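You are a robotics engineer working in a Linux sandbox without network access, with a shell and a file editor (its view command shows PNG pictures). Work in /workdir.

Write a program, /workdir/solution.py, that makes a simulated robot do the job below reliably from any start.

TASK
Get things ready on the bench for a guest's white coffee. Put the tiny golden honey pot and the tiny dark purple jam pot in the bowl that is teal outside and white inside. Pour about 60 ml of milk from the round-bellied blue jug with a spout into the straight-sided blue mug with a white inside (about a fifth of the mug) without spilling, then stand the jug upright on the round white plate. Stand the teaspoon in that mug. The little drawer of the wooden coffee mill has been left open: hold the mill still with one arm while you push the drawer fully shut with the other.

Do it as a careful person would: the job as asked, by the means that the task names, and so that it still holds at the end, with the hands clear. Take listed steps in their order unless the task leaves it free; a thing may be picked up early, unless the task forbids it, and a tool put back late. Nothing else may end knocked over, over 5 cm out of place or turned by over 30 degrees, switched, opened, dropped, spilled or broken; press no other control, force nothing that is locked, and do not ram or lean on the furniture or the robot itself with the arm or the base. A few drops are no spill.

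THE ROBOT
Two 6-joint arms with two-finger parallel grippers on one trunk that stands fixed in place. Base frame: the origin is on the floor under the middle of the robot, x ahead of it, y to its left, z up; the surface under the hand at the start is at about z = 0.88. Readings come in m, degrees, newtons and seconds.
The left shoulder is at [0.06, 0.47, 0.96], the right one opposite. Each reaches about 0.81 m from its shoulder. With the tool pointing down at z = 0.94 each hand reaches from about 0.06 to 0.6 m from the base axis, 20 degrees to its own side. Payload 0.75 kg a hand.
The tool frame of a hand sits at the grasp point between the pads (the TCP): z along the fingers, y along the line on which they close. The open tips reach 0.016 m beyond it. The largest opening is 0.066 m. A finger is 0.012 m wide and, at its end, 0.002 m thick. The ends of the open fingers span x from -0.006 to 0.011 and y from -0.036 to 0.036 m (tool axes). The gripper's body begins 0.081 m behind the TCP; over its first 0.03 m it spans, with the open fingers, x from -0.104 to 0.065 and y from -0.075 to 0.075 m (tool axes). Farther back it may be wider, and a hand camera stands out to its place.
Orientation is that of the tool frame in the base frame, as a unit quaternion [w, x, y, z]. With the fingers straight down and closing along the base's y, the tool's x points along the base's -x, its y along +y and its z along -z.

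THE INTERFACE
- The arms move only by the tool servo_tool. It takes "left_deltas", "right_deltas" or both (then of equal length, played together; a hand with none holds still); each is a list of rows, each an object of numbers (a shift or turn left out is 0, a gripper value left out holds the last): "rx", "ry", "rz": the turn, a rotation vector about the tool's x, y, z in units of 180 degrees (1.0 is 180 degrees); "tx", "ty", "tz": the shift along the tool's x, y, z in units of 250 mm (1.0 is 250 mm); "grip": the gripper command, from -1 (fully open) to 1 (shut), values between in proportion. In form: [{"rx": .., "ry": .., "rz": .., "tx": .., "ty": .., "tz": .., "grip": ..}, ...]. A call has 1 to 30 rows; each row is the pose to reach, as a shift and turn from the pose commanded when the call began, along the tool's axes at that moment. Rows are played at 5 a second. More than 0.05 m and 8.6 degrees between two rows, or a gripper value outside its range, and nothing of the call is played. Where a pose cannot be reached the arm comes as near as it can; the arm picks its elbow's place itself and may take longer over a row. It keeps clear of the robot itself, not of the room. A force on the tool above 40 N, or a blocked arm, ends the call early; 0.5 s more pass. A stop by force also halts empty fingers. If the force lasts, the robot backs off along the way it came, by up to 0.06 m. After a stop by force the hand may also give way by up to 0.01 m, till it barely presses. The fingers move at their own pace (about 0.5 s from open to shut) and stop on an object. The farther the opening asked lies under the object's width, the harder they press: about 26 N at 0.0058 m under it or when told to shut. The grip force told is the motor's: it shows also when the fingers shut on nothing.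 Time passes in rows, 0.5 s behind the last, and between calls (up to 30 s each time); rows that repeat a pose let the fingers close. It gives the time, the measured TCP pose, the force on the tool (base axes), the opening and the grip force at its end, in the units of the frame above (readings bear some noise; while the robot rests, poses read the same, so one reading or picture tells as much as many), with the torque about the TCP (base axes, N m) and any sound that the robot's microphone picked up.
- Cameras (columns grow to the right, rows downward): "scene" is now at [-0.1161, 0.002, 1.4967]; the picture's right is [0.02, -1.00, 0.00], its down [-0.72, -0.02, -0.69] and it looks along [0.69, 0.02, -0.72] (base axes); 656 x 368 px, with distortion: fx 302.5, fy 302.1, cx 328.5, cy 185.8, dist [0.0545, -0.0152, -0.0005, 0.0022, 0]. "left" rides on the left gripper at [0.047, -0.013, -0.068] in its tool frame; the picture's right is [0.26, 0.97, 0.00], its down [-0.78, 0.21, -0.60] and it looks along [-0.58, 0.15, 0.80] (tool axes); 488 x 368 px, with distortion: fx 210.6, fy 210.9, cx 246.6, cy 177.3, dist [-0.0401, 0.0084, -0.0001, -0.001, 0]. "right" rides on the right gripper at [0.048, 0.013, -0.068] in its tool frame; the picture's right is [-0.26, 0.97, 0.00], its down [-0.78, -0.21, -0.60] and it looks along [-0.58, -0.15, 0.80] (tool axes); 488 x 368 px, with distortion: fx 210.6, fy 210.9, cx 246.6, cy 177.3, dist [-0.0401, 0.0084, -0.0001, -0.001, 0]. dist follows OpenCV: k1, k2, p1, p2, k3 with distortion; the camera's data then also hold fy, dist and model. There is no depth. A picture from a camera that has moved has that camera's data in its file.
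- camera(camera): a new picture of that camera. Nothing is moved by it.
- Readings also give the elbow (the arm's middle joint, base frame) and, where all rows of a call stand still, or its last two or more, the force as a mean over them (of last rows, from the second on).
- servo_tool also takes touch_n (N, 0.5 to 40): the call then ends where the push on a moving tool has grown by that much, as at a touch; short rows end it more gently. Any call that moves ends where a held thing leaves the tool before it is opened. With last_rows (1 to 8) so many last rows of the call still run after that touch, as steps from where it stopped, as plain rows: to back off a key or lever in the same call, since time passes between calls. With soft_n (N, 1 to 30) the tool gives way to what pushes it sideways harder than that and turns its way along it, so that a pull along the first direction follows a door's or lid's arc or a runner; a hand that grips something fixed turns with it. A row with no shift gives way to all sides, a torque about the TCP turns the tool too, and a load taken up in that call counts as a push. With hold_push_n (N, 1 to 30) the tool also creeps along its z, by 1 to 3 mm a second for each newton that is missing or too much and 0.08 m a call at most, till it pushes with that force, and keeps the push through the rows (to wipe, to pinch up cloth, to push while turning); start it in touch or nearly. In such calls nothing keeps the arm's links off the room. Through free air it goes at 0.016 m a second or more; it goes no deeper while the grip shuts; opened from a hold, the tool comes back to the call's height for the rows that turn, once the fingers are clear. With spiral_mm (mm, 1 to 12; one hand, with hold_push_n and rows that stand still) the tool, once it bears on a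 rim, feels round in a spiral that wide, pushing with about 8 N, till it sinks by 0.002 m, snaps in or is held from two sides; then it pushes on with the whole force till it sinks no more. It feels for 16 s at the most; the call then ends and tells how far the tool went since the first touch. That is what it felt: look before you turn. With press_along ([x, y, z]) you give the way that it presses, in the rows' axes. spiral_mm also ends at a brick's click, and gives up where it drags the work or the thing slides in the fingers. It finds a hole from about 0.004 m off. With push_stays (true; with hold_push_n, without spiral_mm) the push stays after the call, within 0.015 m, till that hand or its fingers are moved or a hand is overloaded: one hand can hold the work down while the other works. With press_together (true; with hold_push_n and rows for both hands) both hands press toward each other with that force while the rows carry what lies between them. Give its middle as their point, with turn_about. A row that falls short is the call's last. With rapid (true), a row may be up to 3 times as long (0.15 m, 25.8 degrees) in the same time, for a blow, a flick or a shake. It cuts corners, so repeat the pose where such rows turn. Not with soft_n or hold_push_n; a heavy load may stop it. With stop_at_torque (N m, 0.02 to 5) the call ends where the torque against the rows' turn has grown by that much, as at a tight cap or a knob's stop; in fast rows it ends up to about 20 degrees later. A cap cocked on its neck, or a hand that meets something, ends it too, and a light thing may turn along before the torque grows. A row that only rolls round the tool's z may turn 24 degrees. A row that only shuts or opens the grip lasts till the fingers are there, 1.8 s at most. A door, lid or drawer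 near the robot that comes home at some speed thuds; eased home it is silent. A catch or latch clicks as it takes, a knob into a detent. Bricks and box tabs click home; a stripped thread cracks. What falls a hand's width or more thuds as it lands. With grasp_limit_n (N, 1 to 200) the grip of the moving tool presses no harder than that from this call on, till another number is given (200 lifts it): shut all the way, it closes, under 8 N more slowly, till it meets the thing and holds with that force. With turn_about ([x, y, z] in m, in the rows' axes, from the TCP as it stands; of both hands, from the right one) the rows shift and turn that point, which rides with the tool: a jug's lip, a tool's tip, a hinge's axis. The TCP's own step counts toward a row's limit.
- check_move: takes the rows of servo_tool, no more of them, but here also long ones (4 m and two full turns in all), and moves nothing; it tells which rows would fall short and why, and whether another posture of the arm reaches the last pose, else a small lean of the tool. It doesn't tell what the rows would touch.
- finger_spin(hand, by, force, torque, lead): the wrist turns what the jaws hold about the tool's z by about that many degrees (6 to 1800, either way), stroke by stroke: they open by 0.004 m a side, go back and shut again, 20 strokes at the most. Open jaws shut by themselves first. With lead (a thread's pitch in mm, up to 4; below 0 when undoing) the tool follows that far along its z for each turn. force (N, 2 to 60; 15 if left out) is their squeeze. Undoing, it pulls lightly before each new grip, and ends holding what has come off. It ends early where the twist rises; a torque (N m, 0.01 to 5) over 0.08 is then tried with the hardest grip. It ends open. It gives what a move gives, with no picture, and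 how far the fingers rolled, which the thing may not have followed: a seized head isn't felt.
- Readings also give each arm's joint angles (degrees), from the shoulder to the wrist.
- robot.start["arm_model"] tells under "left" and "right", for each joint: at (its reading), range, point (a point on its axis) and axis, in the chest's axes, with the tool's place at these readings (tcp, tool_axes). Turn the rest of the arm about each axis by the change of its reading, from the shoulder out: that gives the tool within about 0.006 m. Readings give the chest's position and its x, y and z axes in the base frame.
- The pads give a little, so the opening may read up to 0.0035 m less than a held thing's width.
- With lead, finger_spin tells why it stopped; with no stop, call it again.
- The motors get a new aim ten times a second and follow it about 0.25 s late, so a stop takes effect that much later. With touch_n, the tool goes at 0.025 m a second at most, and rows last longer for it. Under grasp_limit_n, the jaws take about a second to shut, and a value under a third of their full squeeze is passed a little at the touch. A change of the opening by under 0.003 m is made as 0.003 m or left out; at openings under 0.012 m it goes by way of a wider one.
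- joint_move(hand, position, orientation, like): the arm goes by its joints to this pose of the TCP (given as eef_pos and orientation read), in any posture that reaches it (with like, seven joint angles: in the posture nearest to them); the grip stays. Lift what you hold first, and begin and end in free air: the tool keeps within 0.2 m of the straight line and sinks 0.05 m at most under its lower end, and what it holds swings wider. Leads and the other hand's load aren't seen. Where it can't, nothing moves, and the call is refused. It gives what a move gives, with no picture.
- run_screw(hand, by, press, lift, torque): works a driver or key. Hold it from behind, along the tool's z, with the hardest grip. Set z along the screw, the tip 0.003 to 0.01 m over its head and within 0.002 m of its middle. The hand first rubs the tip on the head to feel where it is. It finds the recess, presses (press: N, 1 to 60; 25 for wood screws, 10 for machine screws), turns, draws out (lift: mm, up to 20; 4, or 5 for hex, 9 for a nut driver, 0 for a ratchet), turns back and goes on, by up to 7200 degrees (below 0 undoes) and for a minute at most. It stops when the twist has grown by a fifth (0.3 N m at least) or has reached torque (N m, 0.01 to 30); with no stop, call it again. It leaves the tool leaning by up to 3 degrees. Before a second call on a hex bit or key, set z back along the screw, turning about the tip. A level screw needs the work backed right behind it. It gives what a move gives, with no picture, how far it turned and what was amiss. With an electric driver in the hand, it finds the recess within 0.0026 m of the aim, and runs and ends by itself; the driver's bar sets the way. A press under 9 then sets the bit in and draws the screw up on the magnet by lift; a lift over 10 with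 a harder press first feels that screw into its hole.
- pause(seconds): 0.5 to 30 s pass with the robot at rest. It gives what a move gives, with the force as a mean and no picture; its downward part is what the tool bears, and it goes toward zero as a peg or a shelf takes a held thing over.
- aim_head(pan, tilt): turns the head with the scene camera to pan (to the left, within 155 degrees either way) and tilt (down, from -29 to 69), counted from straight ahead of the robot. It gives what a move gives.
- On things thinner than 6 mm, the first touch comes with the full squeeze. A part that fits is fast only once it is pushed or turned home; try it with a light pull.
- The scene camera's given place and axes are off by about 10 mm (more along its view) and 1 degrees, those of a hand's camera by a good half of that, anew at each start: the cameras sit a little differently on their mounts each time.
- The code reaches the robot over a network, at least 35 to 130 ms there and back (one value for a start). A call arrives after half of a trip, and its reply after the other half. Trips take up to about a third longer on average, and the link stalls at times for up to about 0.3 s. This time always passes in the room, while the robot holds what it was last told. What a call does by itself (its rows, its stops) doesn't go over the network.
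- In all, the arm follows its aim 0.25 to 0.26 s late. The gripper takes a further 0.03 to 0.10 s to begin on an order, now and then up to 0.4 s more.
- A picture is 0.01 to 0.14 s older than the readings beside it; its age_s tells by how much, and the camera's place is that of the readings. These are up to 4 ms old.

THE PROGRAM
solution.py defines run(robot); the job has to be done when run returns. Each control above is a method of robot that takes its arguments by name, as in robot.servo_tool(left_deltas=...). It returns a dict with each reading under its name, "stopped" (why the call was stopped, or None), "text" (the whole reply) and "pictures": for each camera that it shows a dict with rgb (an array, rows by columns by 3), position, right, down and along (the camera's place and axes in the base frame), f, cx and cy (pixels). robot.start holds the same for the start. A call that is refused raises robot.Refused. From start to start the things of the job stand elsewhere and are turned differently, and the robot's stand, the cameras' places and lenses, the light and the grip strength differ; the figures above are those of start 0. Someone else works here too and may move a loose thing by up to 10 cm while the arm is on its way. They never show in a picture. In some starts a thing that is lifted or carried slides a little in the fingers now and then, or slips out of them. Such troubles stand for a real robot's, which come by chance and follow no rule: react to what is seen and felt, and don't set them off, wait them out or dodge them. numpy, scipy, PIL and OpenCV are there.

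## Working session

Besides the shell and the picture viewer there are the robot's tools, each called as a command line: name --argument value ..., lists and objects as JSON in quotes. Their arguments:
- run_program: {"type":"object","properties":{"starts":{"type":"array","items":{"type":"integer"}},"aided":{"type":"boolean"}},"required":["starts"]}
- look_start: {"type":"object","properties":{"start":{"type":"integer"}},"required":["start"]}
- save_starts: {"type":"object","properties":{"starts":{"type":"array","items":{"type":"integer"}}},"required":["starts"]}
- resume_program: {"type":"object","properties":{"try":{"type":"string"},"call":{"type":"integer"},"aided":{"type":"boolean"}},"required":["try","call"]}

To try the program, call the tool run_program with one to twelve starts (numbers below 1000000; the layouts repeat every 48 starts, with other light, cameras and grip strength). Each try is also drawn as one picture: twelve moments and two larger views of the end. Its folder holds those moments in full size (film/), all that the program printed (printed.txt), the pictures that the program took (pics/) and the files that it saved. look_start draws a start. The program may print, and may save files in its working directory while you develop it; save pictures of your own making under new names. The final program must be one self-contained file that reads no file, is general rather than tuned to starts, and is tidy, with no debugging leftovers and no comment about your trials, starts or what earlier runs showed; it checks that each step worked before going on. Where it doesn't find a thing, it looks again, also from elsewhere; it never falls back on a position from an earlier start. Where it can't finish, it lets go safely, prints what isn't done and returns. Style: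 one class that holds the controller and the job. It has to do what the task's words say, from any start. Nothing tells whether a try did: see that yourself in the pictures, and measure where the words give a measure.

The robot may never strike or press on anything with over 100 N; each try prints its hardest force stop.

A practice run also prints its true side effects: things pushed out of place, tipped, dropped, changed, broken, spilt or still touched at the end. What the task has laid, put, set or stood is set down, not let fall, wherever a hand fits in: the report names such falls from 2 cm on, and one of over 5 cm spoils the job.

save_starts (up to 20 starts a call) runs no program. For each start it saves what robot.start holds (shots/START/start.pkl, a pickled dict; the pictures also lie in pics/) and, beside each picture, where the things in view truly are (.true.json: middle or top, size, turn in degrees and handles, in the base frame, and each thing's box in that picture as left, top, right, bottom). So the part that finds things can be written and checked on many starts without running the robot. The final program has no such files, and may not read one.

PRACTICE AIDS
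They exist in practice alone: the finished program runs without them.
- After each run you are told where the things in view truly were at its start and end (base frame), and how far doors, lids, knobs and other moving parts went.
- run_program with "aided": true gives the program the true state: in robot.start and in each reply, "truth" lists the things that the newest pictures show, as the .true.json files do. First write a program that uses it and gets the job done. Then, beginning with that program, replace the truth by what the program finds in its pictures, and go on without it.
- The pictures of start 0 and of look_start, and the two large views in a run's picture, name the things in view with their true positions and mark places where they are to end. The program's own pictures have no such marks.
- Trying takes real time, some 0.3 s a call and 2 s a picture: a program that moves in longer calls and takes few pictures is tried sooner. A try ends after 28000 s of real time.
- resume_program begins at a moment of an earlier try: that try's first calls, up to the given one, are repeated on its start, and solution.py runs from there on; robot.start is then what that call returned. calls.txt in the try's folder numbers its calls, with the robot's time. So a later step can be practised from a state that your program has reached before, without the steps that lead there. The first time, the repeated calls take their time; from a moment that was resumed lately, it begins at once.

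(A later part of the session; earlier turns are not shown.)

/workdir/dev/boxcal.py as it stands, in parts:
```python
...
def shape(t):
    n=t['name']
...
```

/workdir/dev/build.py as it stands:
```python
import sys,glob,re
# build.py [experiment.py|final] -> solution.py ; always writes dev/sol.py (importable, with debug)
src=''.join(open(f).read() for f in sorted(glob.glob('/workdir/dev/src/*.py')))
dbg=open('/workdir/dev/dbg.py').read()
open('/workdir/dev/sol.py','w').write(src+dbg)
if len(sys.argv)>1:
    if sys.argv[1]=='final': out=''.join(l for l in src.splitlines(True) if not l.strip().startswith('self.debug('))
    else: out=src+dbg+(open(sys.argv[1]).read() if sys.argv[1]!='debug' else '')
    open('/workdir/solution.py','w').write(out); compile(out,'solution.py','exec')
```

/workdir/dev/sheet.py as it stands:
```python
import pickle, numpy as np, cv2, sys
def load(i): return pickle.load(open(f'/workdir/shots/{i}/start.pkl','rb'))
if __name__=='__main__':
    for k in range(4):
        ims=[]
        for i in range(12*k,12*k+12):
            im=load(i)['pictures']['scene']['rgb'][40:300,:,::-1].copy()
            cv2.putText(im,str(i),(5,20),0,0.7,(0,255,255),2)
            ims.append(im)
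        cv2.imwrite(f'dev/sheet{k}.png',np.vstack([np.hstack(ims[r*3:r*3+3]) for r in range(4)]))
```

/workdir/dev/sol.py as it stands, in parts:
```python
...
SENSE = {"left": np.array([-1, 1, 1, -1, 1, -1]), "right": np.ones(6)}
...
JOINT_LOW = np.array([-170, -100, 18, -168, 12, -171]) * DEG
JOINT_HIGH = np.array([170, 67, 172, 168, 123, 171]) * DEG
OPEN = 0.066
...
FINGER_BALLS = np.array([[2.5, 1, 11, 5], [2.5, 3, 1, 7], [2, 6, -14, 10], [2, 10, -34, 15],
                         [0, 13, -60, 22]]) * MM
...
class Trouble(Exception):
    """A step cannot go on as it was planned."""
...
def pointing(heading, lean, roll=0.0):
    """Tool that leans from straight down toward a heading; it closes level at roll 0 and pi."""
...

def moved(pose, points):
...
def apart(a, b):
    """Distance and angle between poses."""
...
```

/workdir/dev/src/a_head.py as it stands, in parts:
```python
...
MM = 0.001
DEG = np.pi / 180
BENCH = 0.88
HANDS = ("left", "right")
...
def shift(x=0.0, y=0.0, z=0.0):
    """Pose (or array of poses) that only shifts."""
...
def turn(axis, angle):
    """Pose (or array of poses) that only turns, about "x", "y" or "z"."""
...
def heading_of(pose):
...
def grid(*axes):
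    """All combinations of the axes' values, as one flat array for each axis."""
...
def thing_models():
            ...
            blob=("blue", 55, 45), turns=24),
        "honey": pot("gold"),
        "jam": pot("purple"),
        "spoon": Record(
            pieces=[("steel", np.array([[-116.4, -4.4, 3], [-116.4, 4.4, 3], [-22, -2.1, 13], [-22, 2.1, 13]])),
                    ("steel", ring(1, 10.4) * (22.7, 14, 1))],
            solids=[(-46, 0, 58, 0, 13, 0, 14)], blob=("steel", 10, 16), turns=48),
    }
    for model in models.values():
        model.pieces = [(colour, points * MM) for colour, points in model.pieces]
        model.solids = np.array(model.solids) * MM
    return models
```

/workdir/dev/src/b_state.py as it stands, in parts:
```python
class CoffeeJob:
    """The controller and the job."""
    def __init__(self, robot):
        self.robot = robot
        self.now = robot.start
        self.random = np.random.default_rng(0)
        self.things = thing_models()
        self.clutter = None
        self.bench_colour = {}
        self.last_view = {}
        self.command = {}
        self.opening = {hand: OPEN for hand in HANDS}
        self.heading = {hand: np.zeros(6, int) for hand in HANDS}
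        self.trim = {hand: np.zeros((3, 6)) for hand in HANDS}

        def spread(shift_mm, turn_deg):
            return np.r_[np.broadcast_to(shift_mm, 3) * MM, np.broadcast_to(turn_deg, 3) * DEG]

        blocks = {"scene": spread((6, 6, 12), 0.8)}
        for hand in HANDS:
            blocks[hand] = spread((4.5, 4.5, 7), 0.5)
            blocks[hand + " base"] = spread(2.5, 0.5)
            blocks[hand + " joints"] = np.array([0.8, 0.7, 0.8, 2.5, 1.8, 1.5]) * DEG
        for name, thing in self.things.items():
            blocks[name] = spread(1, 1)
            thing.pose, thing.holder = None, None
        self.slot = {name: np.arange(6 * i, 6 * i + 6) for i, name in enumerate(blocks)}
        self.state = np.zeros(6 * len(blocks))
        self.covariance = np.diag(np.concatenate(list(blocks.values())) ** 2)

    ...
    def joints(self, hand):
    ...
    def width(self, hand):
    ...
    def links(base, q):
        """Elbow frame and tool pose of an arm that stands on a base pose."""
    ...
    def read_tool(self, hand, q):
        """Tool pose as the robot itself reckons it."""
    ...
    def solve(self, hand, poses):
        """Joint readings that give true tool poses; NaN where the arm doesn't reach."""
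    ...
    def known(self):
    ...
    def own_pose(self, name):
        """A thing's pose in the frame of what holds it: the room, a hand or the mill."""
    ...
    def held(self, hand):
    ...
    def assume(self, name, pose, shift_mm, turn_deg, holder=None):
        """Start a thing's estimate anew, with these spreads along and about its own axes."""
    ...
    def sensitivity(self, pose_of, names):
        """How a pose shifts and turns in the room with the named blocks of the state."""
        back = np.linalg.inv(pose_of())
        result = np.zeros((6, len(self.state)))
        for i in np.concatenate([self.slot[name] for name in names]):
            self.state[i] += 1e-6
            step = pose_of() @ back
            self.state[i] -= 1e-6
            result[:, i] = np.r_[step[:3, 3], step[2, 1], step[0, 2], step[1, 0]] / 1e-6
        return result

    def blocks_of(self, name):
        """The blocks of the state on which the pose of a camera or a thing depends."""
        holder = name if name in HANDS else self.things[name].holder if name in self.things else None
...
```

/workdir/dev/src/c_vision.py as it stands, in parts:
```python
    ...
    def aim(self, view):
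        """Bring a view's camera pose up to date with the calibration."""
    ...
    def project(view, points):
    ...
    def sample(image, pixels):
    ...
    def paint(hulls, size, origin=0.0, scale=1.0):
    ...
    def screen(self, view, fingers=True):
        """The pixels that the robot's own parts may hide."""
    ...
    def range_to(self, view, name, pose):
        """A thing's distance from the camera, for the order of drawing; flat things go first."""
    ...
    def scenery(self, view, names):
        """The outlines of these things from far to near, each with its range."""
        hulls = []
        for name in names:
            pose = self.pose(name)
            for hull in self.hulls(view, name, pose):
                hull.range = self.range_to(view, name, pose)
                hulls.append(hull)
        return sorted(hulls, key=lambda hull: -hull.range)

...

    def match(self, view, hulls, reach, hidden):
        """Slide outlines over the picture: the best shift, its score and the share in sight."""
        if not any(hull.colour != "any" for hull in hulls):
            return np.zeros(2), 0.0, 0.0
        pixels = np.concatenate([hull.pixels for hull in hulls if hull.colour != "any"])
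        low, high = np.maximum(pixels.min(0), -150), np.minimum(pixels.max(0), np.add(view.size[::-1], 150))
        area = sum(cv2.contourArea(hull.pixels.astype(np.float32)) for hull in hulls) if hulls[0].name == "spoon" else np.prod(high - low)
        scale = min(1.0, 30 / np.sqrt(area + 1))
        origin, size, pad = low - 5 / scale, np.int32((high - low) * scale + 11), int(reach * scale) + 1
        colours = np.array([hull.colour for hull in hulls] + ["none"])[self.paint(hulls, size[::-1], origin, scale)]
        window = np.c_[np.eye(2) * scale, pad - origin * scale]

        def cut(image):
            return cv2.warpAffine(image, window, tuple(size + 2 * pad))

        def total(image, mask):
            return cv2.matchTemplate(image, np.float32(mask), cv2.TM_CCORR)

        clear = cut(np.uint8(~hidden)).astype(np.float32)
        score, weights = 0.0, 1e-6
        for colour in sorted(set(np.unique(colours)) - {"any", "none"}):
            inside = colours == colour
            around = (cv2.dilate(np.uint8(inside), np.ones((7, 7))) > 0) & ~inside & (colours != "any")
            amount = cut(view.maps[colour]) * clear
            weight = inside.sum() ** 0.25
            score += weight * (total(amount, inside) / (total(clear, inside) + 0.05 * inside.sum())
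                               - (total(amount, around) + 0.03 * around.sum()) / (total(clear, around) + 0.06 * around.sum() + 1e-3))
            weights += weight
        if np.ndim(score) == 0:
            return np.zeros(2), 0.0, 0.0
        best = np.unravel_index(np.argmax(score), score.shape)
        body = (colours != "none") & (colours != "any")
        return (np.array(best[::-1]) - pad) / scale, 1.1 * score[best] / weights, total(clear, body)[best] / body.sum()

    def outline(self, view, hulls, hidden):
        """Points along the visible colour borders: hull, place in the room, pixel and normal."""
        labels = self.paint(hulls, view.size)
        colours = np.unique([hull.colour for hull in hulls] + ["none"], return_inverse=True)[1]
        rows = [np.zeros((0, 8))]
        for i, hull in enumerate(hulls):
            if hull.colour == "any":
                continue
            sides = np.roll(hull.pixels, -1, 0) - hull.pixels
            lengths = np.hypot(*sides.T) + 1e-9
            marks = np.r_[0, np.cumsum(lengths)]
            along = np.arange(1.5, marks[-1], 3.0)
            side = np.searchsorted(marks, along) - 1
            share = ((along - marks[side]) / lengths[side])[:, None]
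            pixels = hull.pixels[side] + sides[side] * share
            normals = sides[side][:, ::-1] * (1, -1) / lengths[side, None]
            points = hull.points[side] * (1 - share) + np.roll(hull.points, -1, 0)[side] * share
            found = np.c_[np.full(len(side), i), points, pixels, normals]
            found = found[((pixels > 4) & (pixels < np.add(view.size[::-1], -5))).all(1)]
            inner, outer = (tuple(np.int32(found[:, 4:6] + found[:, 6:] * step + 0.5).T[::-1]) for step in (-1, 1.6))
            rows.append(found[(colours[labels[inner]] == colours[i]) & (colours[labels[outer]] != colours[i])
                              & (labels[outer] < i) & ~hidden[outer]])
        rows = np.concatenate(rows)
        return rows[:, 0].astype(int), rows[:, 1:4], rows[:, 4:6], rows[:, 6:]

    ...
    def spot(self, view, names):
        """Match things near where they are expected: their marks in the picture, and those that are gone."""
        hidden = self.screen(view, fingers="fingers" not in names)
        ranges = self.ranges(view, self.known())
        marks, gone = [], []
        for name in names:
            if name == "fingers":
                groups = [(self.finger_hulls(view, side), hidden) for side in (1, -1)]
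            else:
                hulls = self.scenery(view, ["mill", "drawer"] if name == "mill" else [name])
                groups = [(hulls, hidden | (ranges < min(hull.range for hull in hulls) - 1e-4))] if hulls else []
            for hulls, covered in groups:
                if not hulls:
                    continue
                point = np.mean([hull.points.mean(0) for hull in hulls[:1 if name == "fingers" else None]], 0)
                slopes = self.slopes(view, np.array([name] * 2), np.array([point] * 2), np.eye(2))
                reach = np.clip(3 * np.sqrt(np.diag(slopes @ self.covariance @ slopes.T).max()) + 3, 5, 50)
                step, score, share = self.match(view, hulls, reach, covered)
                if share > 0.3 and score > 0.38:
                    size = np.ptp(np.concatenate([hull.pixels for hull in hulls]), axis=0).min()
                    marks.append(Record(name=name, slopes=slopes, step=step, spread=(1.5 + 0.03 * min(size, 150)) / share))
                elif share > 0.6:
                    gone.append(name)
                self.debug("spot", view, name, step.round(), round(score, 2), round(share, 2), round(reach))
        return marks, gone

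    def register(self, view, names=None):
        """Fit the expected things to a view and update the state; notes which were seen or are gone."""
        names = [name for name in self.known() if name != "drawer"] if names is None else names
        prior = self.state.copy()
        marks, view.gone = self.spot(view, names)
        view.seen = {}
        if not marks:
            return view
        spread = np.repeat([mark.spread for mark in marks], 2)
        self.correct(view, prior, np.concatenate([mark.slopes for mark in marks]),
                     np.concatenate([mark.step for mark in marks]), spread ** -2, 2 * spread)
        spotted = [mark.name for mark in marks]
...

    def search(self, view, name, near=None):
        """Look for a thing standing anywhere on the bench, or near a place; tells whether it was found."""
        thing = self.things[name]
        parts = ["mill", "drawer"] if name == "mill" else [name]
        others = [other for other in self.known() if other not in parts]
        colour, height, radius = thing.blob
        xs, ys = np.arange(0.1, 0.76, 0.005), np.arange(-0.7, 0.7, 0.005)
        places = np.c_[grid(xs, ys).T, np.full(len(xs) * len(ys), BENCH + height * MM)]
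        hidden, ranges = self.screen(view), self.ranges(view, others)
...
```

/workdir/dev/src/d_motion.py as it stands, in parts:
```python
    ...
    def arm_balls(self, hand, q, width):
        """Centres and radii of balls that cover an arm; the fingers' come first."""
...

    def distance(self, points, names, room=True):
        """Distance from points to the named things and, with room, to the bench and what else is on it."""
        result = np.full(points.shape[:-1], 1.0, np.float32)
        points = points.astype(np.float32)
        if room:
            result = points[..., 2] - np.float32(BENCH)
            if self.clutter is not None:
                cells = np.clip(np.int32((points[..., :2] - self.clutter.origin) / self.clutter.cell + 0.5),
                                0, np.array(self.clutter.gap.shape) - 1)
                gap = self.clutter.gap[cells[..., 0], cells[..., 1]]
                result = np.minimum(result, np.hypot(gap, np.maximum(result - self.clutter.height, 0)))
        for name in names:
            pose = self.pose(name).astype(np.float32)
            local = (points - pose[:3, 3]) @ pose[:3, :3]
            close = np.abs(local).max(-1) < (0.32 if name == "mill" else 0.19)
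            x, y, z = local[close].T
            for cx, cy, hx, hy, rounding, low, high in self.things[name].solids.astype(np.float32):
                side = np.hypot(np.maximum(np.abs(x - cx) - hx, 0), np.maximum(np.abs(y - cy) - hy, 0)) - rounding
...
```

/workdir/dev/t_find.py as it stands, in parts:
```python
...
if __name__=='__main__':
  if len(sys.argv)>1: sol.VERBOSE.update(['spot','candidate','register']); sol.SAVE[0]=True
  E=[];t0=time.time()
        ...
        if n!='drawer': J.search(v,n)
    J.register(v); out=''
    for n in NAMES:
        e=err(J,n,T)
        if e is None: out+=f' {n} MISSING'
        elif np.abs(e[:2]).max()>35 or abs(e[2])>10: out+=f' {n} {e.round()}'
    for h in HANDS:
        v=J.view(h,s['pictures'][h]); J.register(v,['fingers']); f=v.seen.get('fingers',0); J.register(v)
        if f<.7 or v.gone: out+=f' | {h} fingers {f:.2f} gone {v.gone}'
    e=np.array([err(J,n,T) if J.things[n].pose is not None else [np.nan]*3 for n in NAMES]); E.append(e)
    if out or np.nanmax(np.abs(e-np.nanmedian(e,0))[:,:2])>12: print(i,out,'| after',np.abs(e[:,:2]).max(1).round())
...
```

View /workdir/start0/pics/000_scene.png

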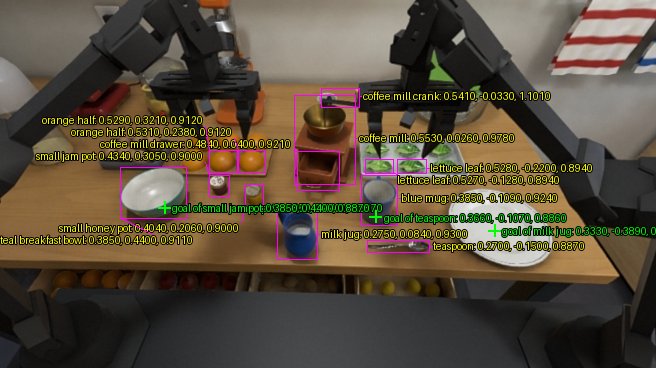

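```bash
cd /workdir/dev; python - <<'EOF'
import re
p='src/c_vision.py'; s=open(p).read()
a=s.index('    def match(self'); b=s.index('    def outline(self')
s=s[:a]+'''    def match(self, view, hulls, reach, hidden):
        """Slide outlines over the picture to where they fit best.

        Gives the step in pixels, a score up to 1, the share in sight and the pixels explained.
        """
        coloured = [hull for hull in hulls if hull.colour != "any"]
        nothing = Record(step=np.zeros(2), score=0.0, share=0.0, explained=0.0)
        if not coloured:
            return nothing
        pixels = np.concatenate([hull.pixels for hull in coloured])
        low, high = np.maximum(pixels.min(0), -150), np.minimum(pixels.max(0), np.add(view.size[::-1], 150))
        area = min(np.prod(high - low), 2 * sum(cv2.contourArea(np.float32(hull.pixels)) for hull in coloured))
        scale = min(1.0, 36 / np.sqrt(area + 1))
        origin, size, pad = low - 5 / scale, np.int32((high - low) * scale + 11), int(reach * scale) + 1
        colours = np.array([hull.colour for hull in hulls] + ["none"])[self.paint(hulls, size[::-1], origin, scale)]
        body = (colours != "none") & (colours != "any")
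        if not body.any():
            return nothing
        window = np.c_[np.eye(2) * scale, pad - origin * scale]

        def cut(image):
            return cv2.warpAffine(image, window, tuple(size + 2 * pad))

        def total(image, mask):
            return cv2.matchTemplate(image, np.float32(mask), cv2.TM_CCORR)

        clear = cut(np.uint8(~hidden)).astype(np.float32)
        score, weights, explained = 0.0, 0.0, 0.0
        for colour in np.unique(colours[body]):
            inside = colours == colour
            around = (cv2.dilate(np.uint8(inside), np.ones((7, 7))) > 0) & ~inside & (colours != "any")
            amount = cut(view.maps[colour]) * clear
            found, visible = total(amount, inside), total(clear, inside)
            stray = (total(amount, around) + 0.03 * around.sum()) / (total(clear, around) + 0.06 * around.sum() + 1e-3)
            weight = inside.sum() ** 0.25
            score += weight * (found / (visible + 0.05 * inside.sum()) - stray)
            weights += weight
            explained += 2.5 * found - visible
        best = np.unravel_index(np.argmax(score), score.shape)
        return Record(step=(np.array(best[::-1]) - pad) / scale, score=1.1 * score[best] / weights,
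                      share=total(clear, body)[best] / body.sum(), explained=explained[best] / scale ** 2)

'''+s[b:]
s=s.replace('''                step, score, share = self.match(view, hulls, reach, covered)
                if share > 0.3 and score > 0.38:
                    size = np.ptp(np.concatenate([hull.pixels for hull in hulls]), axis=0).min()
                    marks.append(Record(name=name, slopes=slopes, step=step, spread=(1.5 + 0.03 * min(size, 150)) / share))
                elif share > 0.6:
                    gone.append(name)
                self.debug("spot", view, name, step.round(), round(score, 2), round(share, 2), round(reach))
''','''                fit = self.match(view, hulls, reach, covered)
                if fit.share > 0.3 and fit.score > 0.38:
                    size = np.ptp(np.concatenate([hull.pixels for hull in hulls]), axis=0).min()
                    marks.append(Record(name=name, slopes=slopes, step=fit.step,
                                        spread=(1.5 + 0.03 * min(size, 150)) / fit.share))
                elif fit.share > 0.6 and fit.score < 0.25:
                    gone.append(name)
                self.debug("spot", view, name, fit.step.round(), round(fit.score, 2), round(fit.share, 2), round(reach))
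''')
s=s.replace('''        names = [name for name in self.known() if name != "drawer"] if names is None else names
''','''        if names is None:
            names = [name for name in self.known() if self.things[name].holder in (None,) + HANDS]
''')
a=s.index('    def search(self')
s=s[:a]+'''    def trial(self, view, name):
        """A function that matches a standing thing at a place and heading, and tells how it fits."""
        thing = self.things[name]
        hidden = self.screen(view)
        ranges = self.ranges(view, [other for other in self.known() if name not in (other, self.things[other].holder)])
        drawer = self.own_pose("drawer") if "drawer" in self.known() else shift(y=-0.06)

        def attempt(place, angle, reach):
            pose = shift(place[0], place[1], BENCH) @ turn("z", angle)
            pieces = [piece for piece in thing.pieces if piece[0] != "any" or name != "mill"]
            hulls = self.hulls(view, name, pose, pieces)
            if name == "mill":
                hulls = self.hulls(view, "drawer", pose @ drawer, self.things["drawer"].pieces[:1]) + hulls
            middle = np.array([place[0], place[1], BENCH + thing.blob[1] * MM])
            here = self.project(view, middle + np.array([[0, 0, 0], [MM, 0, 0], [0, MM, 0]]))
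            per_metre = (here[1:] - here[0]).T / MM
            size = np.abs(per_metre).max()
            fit = self.match(view, hulls, min(reach * size, 60), hidden | (ranges < self.range_to(view, name, pose)))
            fit.place, fit.angle = middle[:2] + np.linalg.lstsq(per_metre, fit.step, rcond=None)[0], angle
            fit.score *= min(1.0, 0.3 + fit.share)
            fit.merit = fit.score + 0.5 * fit.explained / (size * thing.blob[2] * MM + 1) ** 2
            return fit

        return attempt

    def stand(self, name, place, angle):
        """Take a thing to be standing on the bench about there."""
        drawer = self.own_pose("drawer") if "drawer" in self.known() else shift(y=-0.06)
        self.assume(name, shift(place[0], place[1], BENCH) @ turn("z", angle), (20, 20, 0.2),
                    (0.05, 0.05, 12 if self.things[name].turns > 1 else 0))
        if name == "mill":
            self.assume("drawer", drawer, (0, 8, 0), 0, holder="mill")

    def search(self, view, name, near=None):
        """Look for a thing standing anywhere on the bench, or near a place; tells whether it was found."""
        thing = self.things[name]
        colour, height, radius = thing.blob
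        xs, ys = np.arange(0.1, 0.76, 0.005), np.arange(-0.7, 0.7, 0.005)
        places = np.c_[grid(xs, ys).T, np.full(len(xs) * len(ys), BENCH + height * MM)]
        pixels = self.project(view, places).reshape(len(xs), len(ys), 2)
        amount = self.sample(view.maps[colour] * ~self.screen(view), pixels)
        blobs = cv2.GaussianBlur(amount, (0, 0), radius / 9) - cv2.GaussianBlur(amount, (0, 0), radius / 4)
        if name == "spoon":
            blobs *= cv2.GaussianBlur(self.sample(view.maps["bench"], pixels), (0, 0), 7) ** 2
        peaks = ((blobs >= cv2.dilate(blobs, np.ones((7, 7)))) & (blobs > 0.02)).ravel()
        places, strength = places[peaks], blobs.ravel()[peaks]
        others = [other for other in self.known() if name not in (other, self.things[other].holder)]
        free = self.distance(places * (1, 1, 0) + (0, 0, BENCH + 0.012), others, room=False) > 0.008
        if near is not None:
            free &= np.linalg.norm(places[:, :2] - near[:2], axis=1) < 0.2
        attempt, fits = self.trial(view, name), []
        for place in places[free][np.argsort(-strength[free])[:8 if radius < 30 else 4]]:
            angles = np.arange(0, thing.turns, 2) * 2 * np.pi / thing.turns
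            fit = max((attempt(place, angle, 0.008 + 0.4 * radius * MM) for angle in angles), key=lambda f: f.merit)
            angles = fit.angle + np.arange(-4, 5) * np.pi / thing.turns if thing.turns > 1 else angles
            fits.append(max((attempt(fit.place, angle, 0.008) for angle in angles), key=lambda f: f.merit))
            self.debug("candidate", view, name, round(fits[-1].score, 2), fits[-1].place.round(3), round(fits[-1].angle / DEG))
        best = max(fits, key=lambda f: f.score, default=None)
        if best is None or best.score < thing.sure:
            return False
        self.stand(name, best.place, best.angle)
        return True

    def orient(self, name, views):
        """Try all headings of a standing thing on several views, and take the best if it is another."""
        pose, count = self.pose(name), self.things[name].turns
        angles = heading_of(pose) + np.arange(count) * 2 * np.pi / count
        merits = np.zeros(count)
        for view in views:
            self.aim(view)
            attempt = self.trial(view, name)
            place = attempt(pose[:2, 3], angles[0], 0.03).place
            merits += [attempt(place, angle, 0.008).merit for angle in angles]
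        self.debug("orient", name, round(angles[0] / DEG), (merits - merits[0]).round(2))
        if merits.max() > merits[0] + 0.03:
            self.stand(name, pose[:2, 3], angles[merits.argmax()])
'''
open(p,'w').write(s)
p='src/a_head.py'; s=open(p).read()
s=s.replace('''    for model in models.values():
''','''    for name, model in models.items():
        model.sure = 0.42
''')
open(p,'w').write(s)
s=open('t_find.py').read()
s=s.replace("""    J.register(v); out=''
""","""    J.register(v); out=''
    V=[J.view(h,s['pictures'][h]) for h in HANDS]
    for w in V: J.register(w,['fingers'])
    for n in ['mill','mug','jug']:
        if n in J.known(): J.orient(n,[v]+V)
    for w in [v]+V:
        J.aim(w); J.register(w)
        if w.gone: out+=f' | {w.camera} gone {w.gone}'
""")
a=s.index("    for h in HANDS:\n        v=J"); b=s.index("    e=np.array")
s=s[:a]+s[b:]
s=s.replace("'candidate',","'candidate','orient',")
open('t_find.py','w').write(s)
EOF
python build.py; python t_find.py
```

```text
2  | right gone ['mill'] mug MISSING honey MISSING jam MISSING spoon [215. -76. -44.] | after [  8.  nan  12.   8.  nan  nan   9. 215.]
4  | right gone ['honey', 'jam'] | after [ 7.  7. 10.  5.  9.  8.  7.  6.]
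5  mug [  2.  -3. 162.] | after [4. 3. 4. 4. 3. 3. 3. 3.]
6  mug MISSING honey MISSING jam MISSING | after [ 7. nan  4.  8. nan nan  7.  8.]
7  | right gone ['mill'] mug MISSING honey MISSING jam MISSING mill [   1.   10. -180.] spoon MISSING | after [ 7. nan  6.  9. nan nan 10. nan]
9  | left gone ['jam'] | after [5. 4. 9. 3. 6. 7. 4. 3.]
10  spoon MISSING | after [ 3.  3.  4.  2.  3.  3.  3. nan]
13  mug MISSING | after [ 2. nan  1.  3.  1.  1.  2.  5.]
15  | right gone ['jam'] | after [ 9.  6. 13.  3. 11. 13. 16.  5.]
16  mug [  3.  -3. -21.] | after [4. 3. 6. 3. 4. 4. 5. 3.]
18  jam MISSING mill MISSING | after [11. 11. 11. 12. 11. nan nan 13.]
19  jam MISSING | after [ 2.  3.  2.  4.  2. nan  3.  3.]
23  | after [ 5. 13.  7. 20.  3.  8. 12. 14.]
26  | right gone ['spoon'] jam MISSING spoon [  60. -407.   91.] | after [  3.   4.   5.   3.   3.  nan   5. 407.]
27  | left gone ['bowl'] mug MISSING honey MISSING jam MISSING | after [ 2. nan  4.  2. nan nan  1.  2.]
29  | left gone ['jug'] | after [12. 12. 17. 13. 13. 13. 14. 10.]
30  | left gone ['jam'] mill [   0.    5. -179.] spoon [   2.   94. -177.] | after [ 2.  2.  5.  6.  3.  3.  5. 94.]
31  | right gone ['jam'] | after [4. 5. 4. 5. 4. 5. 5. 5.]
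34  spoon MISSING | after [ 7.  8. 12.  6. 10.  9.  6. nan]
36  | left gone ['jug'] mug MISSING honey MISSING jam MISSING | after [ 4. nan  9.  8. nan nan  7.  7.]
37  spoon [  -7.   93. -173.] | after [ 4.  3.  6.  2.  5.  5.  4. 93.]
38  mug [   5.  -11. -168.] jam MISSING | after [11. 11. 16.  9. 13. nan 13.  9.]
39  mug MISSING | after [10. nan 10. 11. 11. 11.  6. 10.]
41  mug [  6.   5. 152.] | after [ 5.  6.  2. 10.  3.  5.  7.  8.]
42  | right gone ['spoon'] spoon [ -16.   93. -166.] | after [ 1.  3.  4.  6.  1.  3.  3. 93.]
43  mug [ 3. -3. 44.] | after [5. 3. 6. 3. 5. 5. 6. 3.]
44  | left gone ['mug'] | after [6. 7. 7. 6. 6. 7. 7. 7.]
45  mug MISSING | after [ 4. nan  7.  3.  6.  6.  4.  2.]
46  | left gone ['jug'] | right gone ['jam'] | after [8. 6. 6. 6. 8. 8. 7. 6.]
47  | left gone ['mug'] mug [ -15.    5. -178.] | after [15. 15. 26.  8. 22. 19. 17. 11.]
50  jam MISSING spoon [176. 474.   6.] | after [  5.   4.   2.   5.   3.  nan   6. 474.]
52  mug [ -5.   3. -19.] | after [3. 5. 2. 6. 3. 3. 3. 6.]
53  | right gone ['jam'] spoon MISSING | after [ 4.  7.  7.  6.  6.  6.  6. nan]
54  mug MISSING jam MISSING spoon [152. 422. -91.] | after [  7.  nan   7.   3.   7.  nan   8. 422.]
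55  mug MISSING honey [-93. -75.   0.] jam MISSING mill MISSING spoon [163. 403. -92.] | after [ 12.  nan   9.  11.  93.  nan  nan 403.]
57  mug MISSING | after [ 3. nan 10.  4.  5.  6.  9.  3.]
58  | left gone ['bowl', 'mug', 'honey'] jam MISSING mill MISSING spoon [103. 393. -84.] | after [  6.   6.  16.   2.  11.  nan  nan 393.]
['jug', 'mug', 'bowl', 'plate', 'honey', 'jam', 'mill', 'spoon'] 
 [[3.5 3.8 5.2 3.6 3.9 3.6 4.1 4.7]
 [2.4 3.4 3.8 2.8 2.9 3.  4.  3.4]
 [0.7 0.9 0.  0.  0.  0.  0.6 0.8]] 161.70236802101135
```

```bash
cd /workdir/dev; cat >> src/d_motion.py <<'EOF'
    def map_clutter(self, view):
        """Mark the parts of the bench on which something other than the things of the job lies."""
        cell, origin = 0.005, np.array([0.1, -0.8])
        xs, ys = origin[0] + cell * np.arange(150), origin[1] + cell * np.arange(320)
        places = np.c_[grid(xs, ys).T, np.full(len(xs) * len(ys), BENCH + 0.02)]
        pixels = self.project(view, places).reshape(len(xs), len(ys), 2)
        explained = cv2.dilate(np.uint8(self.ranges(view, self.known()) < 9), np.ones((9, 9))) > 0
        odd = self.sample(np.float32((view.maps["bench"] < 0.3) & ~explained & ~self.screen(view)), pixels) > 0.5
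        odd[xs < min(self.pose(name)[0, 3] for name in self.known())] = False
        odd = cv2.morphologyEx(np.uint8(odd), cv2.MORPH_OPEN, np.ones((4, 4)))
        self.clutter = Record(origin=origin, cell=cell, height=0.055,
                              gap=cv2.distanceTransform(1 - odd, cv2.DIST_L2, 5) * cell - 0.002)
        self.debug("clutter")

    def clearance(self, hand, poses, opening, load=None, near=()):
        """The smallest gap round an arm at each tool pose; a joint near its stop counts as a small gap.

        load is a held thing's name with its pose in the tool frame. The fingers and the load may
        touch what is named in near, which may include "bench".
        """
        q = self.solve(hand, poses)
        reached = ~np.isnan(q[..., 0])
        result, q = np.full(reached.shape, -1.0), q[reached]
        if not len(q):
            return result
        centres, radii = self.arm_balls(hand, q, opening)
        count = 2 * len(FINGER_BALLS)
        if load is not None:
            balls = self.things[load[0]].balls
            centres = np.concatenate([moved((poses @ load[1])[reached], balls[:, :3]), centres], -2)
            radii, count = np.r_[balls[:, 3], radii], count + len(balls)
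        names = [name for name in self.known()
                 if self.things[name].holder not in HANDS and (load is None or name != load[0])]
        gaps = np.c_[self.distance(centres[:, :count], [name for name in names if name not in near]),
                     self.distance(centres[:, count:], names)]
        above = centres[..., 2] - BENCH
        above[:, :count] += "bench" in near
        gaps = np.minimum(gaps, above) - radii
        other = HANDS[hand == "left"]
        for centre, radius in zip(*self.arm_balls(other, self.joints(other), self.width(other))):
            if np.linalg.norm(centres[:, -12] - centre, axis=-1).min() < 0.45:
                gaps = np.minimum(gaps, np.linalg.norm(centres - centre, axis=-1) - radii - radius - 0.008)
        stops = np.minimum(q - JOINT_LOW, JOINT_HIGH - q) * (0.1, 0.1, 0.06, 0.1, 0.14, 0.1)
        result[reached] = np.minimum(gaps.min(-1), stops.min(-1))
        return result

    def load(self, hand):
        name = self.held(hand)
        return name and (name, self.own_pose(name))

    # ------------------------------------------------------------------ moving

    @staticmethod
    def line(start, goal, step=0.01):
        """Tool poses along the straight way, without its start."""
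        length, angle = apart(start, goal)
        count = int(max(length, 0.16 * angle) / step) + 1
        shares = np.arange(1, count + 1)[:, None] / count
        poses = shift(*(start[:3, 3] + shares * (goal - start)[:3, 3]).T)
        swing = Rotation.from_matrix(goal[:3, :3] @ start[:3, :3].T).as_rotvec()
        poses[:, :3, :3] = Rotation.from_rotvec(shares * swing).as_matrix() @ start[:3, :3]
        return poses

    def route(self, hand, goal, upright=False):
        """A free way of the tool to a pose; with upright the tool turns about the vertical only."""
        start, load = self.tool(hand), self.load(hand)
        opening = max(self.width(hand), self.opening[hand])
        ends = np.array([start, goal])
        end_gaps = self.clearance(hand, ends, opening, load)

        def passable(poses, margin):
            away = np.linalg.norm(poses[:, None, :3, 3] - ends[:, :3, 3], axis=-1)
            needed = np.minimum((end_gaps - 0.003 + 0.2 * away).min(1), margin)
            return self.clearance(hand, poses, opening, load) > np.maximum(needed, -0.03)

        def smooth(poses):
            return np.abs(np.diff(self.solve(hand, poses), axis=0)).max() < 25 * DEG

        nodes = np.array([start, goal, shift(z=0.06) @ start, shift(z=0.06) @ goal])
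        for margin, count, scatter in ((0.025, 60, 1.0), (0.018, 160, 1.6), (0.008, 300, 2.5)):
            straight = self.line(start, goal, 0.003)
            extra = straight[self.random.integers(len(straight), size=count)]
            swings = self.random.normal(size=(count, 3)) * scatter * ((0, 0, 0.5) if upright else (0.25, 0.25, 0.5))
            extra[:, :3, :3] = Rotation.from_rotvec(swings).as_matrix() @ extra[:, :3, :3]
            extra[:, :3, 3] += self.random.normal(size=(count, 3)) * scatter * 0.05 + (0, 0, 0.04 * scatter)
            nodes = np.concatenate([nodes, extra[passable(extra, margin) & (extra[:, 0, 3] > 0.16)]])
            lengths, angles = apart(nodes[:, None], nodes[None])
            q = self.solve(hand, nodes)
            strokes = np.nan_to_num(np.abs(q[:, None] - q).max(-1), nan=9.0)
            costs = np.maximum(lengths, 0.3 * angles) + 0.05 * strokes + 0.02
            costs[(strokes > 150 * DEG) | (angles > 170 * DEG)] = np.inf
            cleared = {}
            for _ in range(120):
                totals, before = dijkstra(costs, indices=1, return_predecessors=True)
                if np.isinf(totals[0]):
                    break
                path, node = [], 0
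                while node != 1:
                    edge = (node, before[node])
                    if edge not in cleared:
                        poses = self.line(*nodes[list(edge)])
                        if not (smooth(np.r_[nodes[node][None], poses]) and passable(poses, margin).all()):
                            costs[edge] = costs[edge[::-1]] = np.inf
                            break
                        cleared[edge] = poses
                    path.append(cleared[edge])
                    node = edge[1]
                else:
                    return np.concatenate(path)
        raise Trouble(f"the {hand} arm has no free way")

    def lag(self, hand, q, rising):
        """How far from their command friction and weight leave the joints, by the way they last turned."""
        elbow, tool = self.links(np.eye(4), q)
        lever = np.hypot(*(tool @ shift(z=-0.12))[:2, 3]) + 0.6 * np.hypot(*elbow[:2, 3])
        usual = np.where(rising, (-0.22, 0.15, 0, -0.22, -0.22, -0.22), (0.22, 0.5 + 3.5 * lever, 0.8, 0.22, 0.22, 0.22))
        return usual * DEG + np.where(rising, *self.trim[hand])

    def place_joints(self, hand, q):
        """Go to joint angles by the robot's own joint move, which also sets the command anew."""
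        pose = self.read_tool(hand, q)
        self.now = self.robot.joint_move(
            hand=hand, position=pose[:3, 3].tolist(),
            orientation=np.roll(Rotation.from_matrix(pose[:3, :3]).as_quat(), 1).tolist(),
            like=np.insert(q * SENSE[hand] / DEG, 2, 0).tolist())
        self.command[hand] = q

    def play(self, hand, commands, **options):
        """Send joint commands as rows of tool poses."""
        for part in np.array_split(commands, (len(commands) + 29) // 30):
            steps = np.linalg.inv(self.read_tool(hand, self.command[hand])) @ self.read_tool(hand, part)
            values = np.c_[steps[:, :3, 3] / 0.25, Rotation.from_matrix(steps[:, :3, :3]).as_rotvec() / np.pi,
                           np.full(len(part), 1 - 2 * self.opening[hand] / OPEN)]
            rows = [dict(zip(("tx", "ty", "tz", "rx", "ry", "rz", "grip"), row)) for row in values.tolist()]
            self.now = self.robot.servo_tool(**{hand + "_deltas": rows}, **options)
            self.command[hand], stopped = part[-1], self.now["stopped"]
            if stopped:
                q = self.joints(hand)
                self.command[hand] = q - self.lag(hand, q, self.rising[hand])
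                self.place_joints(hand, self.command[hand])
                raise Trouble(f"the {hand} arm was stopped: {stopped}")

    def follow(self, hand, path, pace=1.0, free=True):
        """Move along true tool poses, leading each joint by its lag; in free air the lag is learned."""
        wanted = self.solve(hand, path)
        if np.isnan(wanted).any():
            raise Trouble(f"the {hand} arm does not reach")
        commands, rising, anchor = [self.command[hand]], self.rising[hand], self.joints(hand)
        for q in wanted:
            moving = np.abs(q - anchor) > 0.1 * DEG
            rising, anchor = np.where(moving, q > anchor, rising), np.where(moving, q, anchor)
            commands.append(q - self.lag(hand, q, rising))
        commands = np.array(commands)
        given, true = self.read_tool(hand, commands), np.r_[self.tool(hand)[None], path]
        efforts = [np.abs(np.diff(commands, axis=0)).max(1) / (13 * DEG)]
        for poses, share in ((given, 1.0), (true, pace)):
            lengths, angles = apart(poses[1:], poses[:-1])
            efforts += [lengths / (0.045 * share), angles / (7.8 * DEG * share)]
        efforts = np.r_[0, np.cumsum(np.max(efforts, 0) + 1e-6)]
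        marks = np.linspace(0, efforts[-1], int(efforts[-1]) + 2)[1:]
        if len(marks) > 3:
            marks = np.r_[0.4 * marks[0], marks[:-1], 0.3 * marks[-2] + 0.7 * marks[-1], marks[-1]]
        self.rising[hand] = rising
        self.play(hand, np.array([np.interp(marks, efforts, joint) for joint in commands.T]).T)
        if free:
            misses = np.clip(self.joints(hand) - wanted[-1], -1.5 * DEG, 1.5 * DEG)
            self.trim[hand] = np.clip(self.trim[hand] + [misses * rising, misses * ~rising], -3.5 * DEG, 3.5 * DEG)

    def settle(self, hand, goal, tolerance):
        """Take out what is left between the tool and its goal."""
        for _ in range(3):
            length, angle = apart(self.tool(hand), goal)
            if max(length, 0.08 * angle) < tolerance:
                break
            self.follow(hand, goal[None])
        self.debug("settle", hand, ((self.tool(hand) - goal)[:3, 3] / MM).round(1), (self.trim[hand] / DEG).round(1).tolist())

    def reach(self, hand, goal, pace=0.4, tolerance=0.0015):
        """Move straight to a tool pose."""
        self.follow(hand, self.line(self.tool(hand), goal, 0.004), pace)
        self.settle(hand, goal, tolerance)

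    def travel(self, hand, goal, tolerance=0.008):
        """Move to a tool pose by a free way; the jug stays upright and goes gently."""
        load = self.held(hand)
        self.follow(hand, self.route(hand, goal, upright=load == "jug"), {None: 1.0, "jug": 0.5}.get(load, 0.75))
        self.settle(hand, goal, tolerance)

    def grip(self, hand, opening):
        self.opening[hand] = opening
        self.play(hand, self.command[hand][None])

    @staticmethod
    def lookout(hand):
        """Where a hand waits: out of the head's sight, with its camera on the middle of the bench."""
        side = 1 if hand == "left" else -1
        return shift(0.29, 0.33 * side, BENCH + 0.27) @ pointing(-65 * DEG * side, 35 * DEG)

    def park(self, hand):
        self.opening[hand] = OPEN
        if apart(self.tool(hand), self.lookout(hand))[0] > 0.04:
            self.travel(hand, self.lookout(hand), 0.05)

EOF
python - <<'EOF'
p='/workdir/dev/src/d_motion.py'; s=open(p).read()
a=s.index('    def distance('); b=s.index('        for name in names:\n            pose = self.pose(name).astype')
s=s[:a]+'''    def distance(self, points, names, clutter=True):
        """Distance from points to the named things and to the clutter on the bench."""
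        result = np.full(points.shape[:-1], 1.0, np.float32)
        points = points.astype(np.float32)
        if clutter and self.clutter is not None:
            cells = np.clip(np.int32((points[..., :2] - self.clutter.origin) / self.clutter.cell + 0.5),
                            0, np.array(self.clutter.gap.shape) - 1)
            gap = self.clutter.gap[cells[..., 0], cells[..., 1]]
            result = np.hypot(gap, np.maximum(points[..., 2] - BENCH - self.clutter.height, 0))
'''+s[b:]
s=s.replace("        return result\n\n\n","        return result\n\n")
open(p,'w').write(s)
p='/workdir/dev/src/c_vision.py'; s=open(p).read()
s=s.replace("room=False","clutter=False")
if not s.endswith("\n\n"): s+="\n"
open(p,'w').write(s)
p='/workdir/dev/src/b_state.py'; s=open(p).read()
s=s.replace("self.heading = {hand: np.zeros(6, int) for hand in HANDS}","self.rising = {hand: np.ones(6, bool) for hand in HANDS}").replace("np.zeros((3, 6))","np.zeros((2, 6))")
open(p,'w').write(s)
EOF
cat > x_gather.py <<'EOF'

def run(robot):
    J = CoffeeJob(robot)
    out = {"start": robot.start}
    for h in HANDS:
        J.place_joints(h, J.solve(h, J.lookout(h)))
    J.now = robot.aim_head(pan=0, tilt=46)
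    out["now"] = J.now
    out["pics"] = {c: robot.camera(camera=c) for c in ("scene", "left", "right")}
    for k in ("scene", "left", "right"): out["start"]["pictures"][k].pop("rgb", None)
    pickle.dump(out, open("look.pkl", "wb"))
    print(J.now["text"])
EOF
python build.py x_gather.py; python - <<'EOF'
import sys; sys.path.insert(0,'/workdir/dev')
from sol import *
from sheet import load
J=CoffeeJob(Record(start=load(0)))
for h in HANDS: print(J.solve(h,J.lookout(h))/DEG)
EOF
```

```text
[-11.22759723 -31.76138836 108.77655413 -27.88637251  81.59005847  52.61682891]
[ 11.22759723 -31.76138836 108.77655413  27.88637251  81.59005847 -52.61682891]
```

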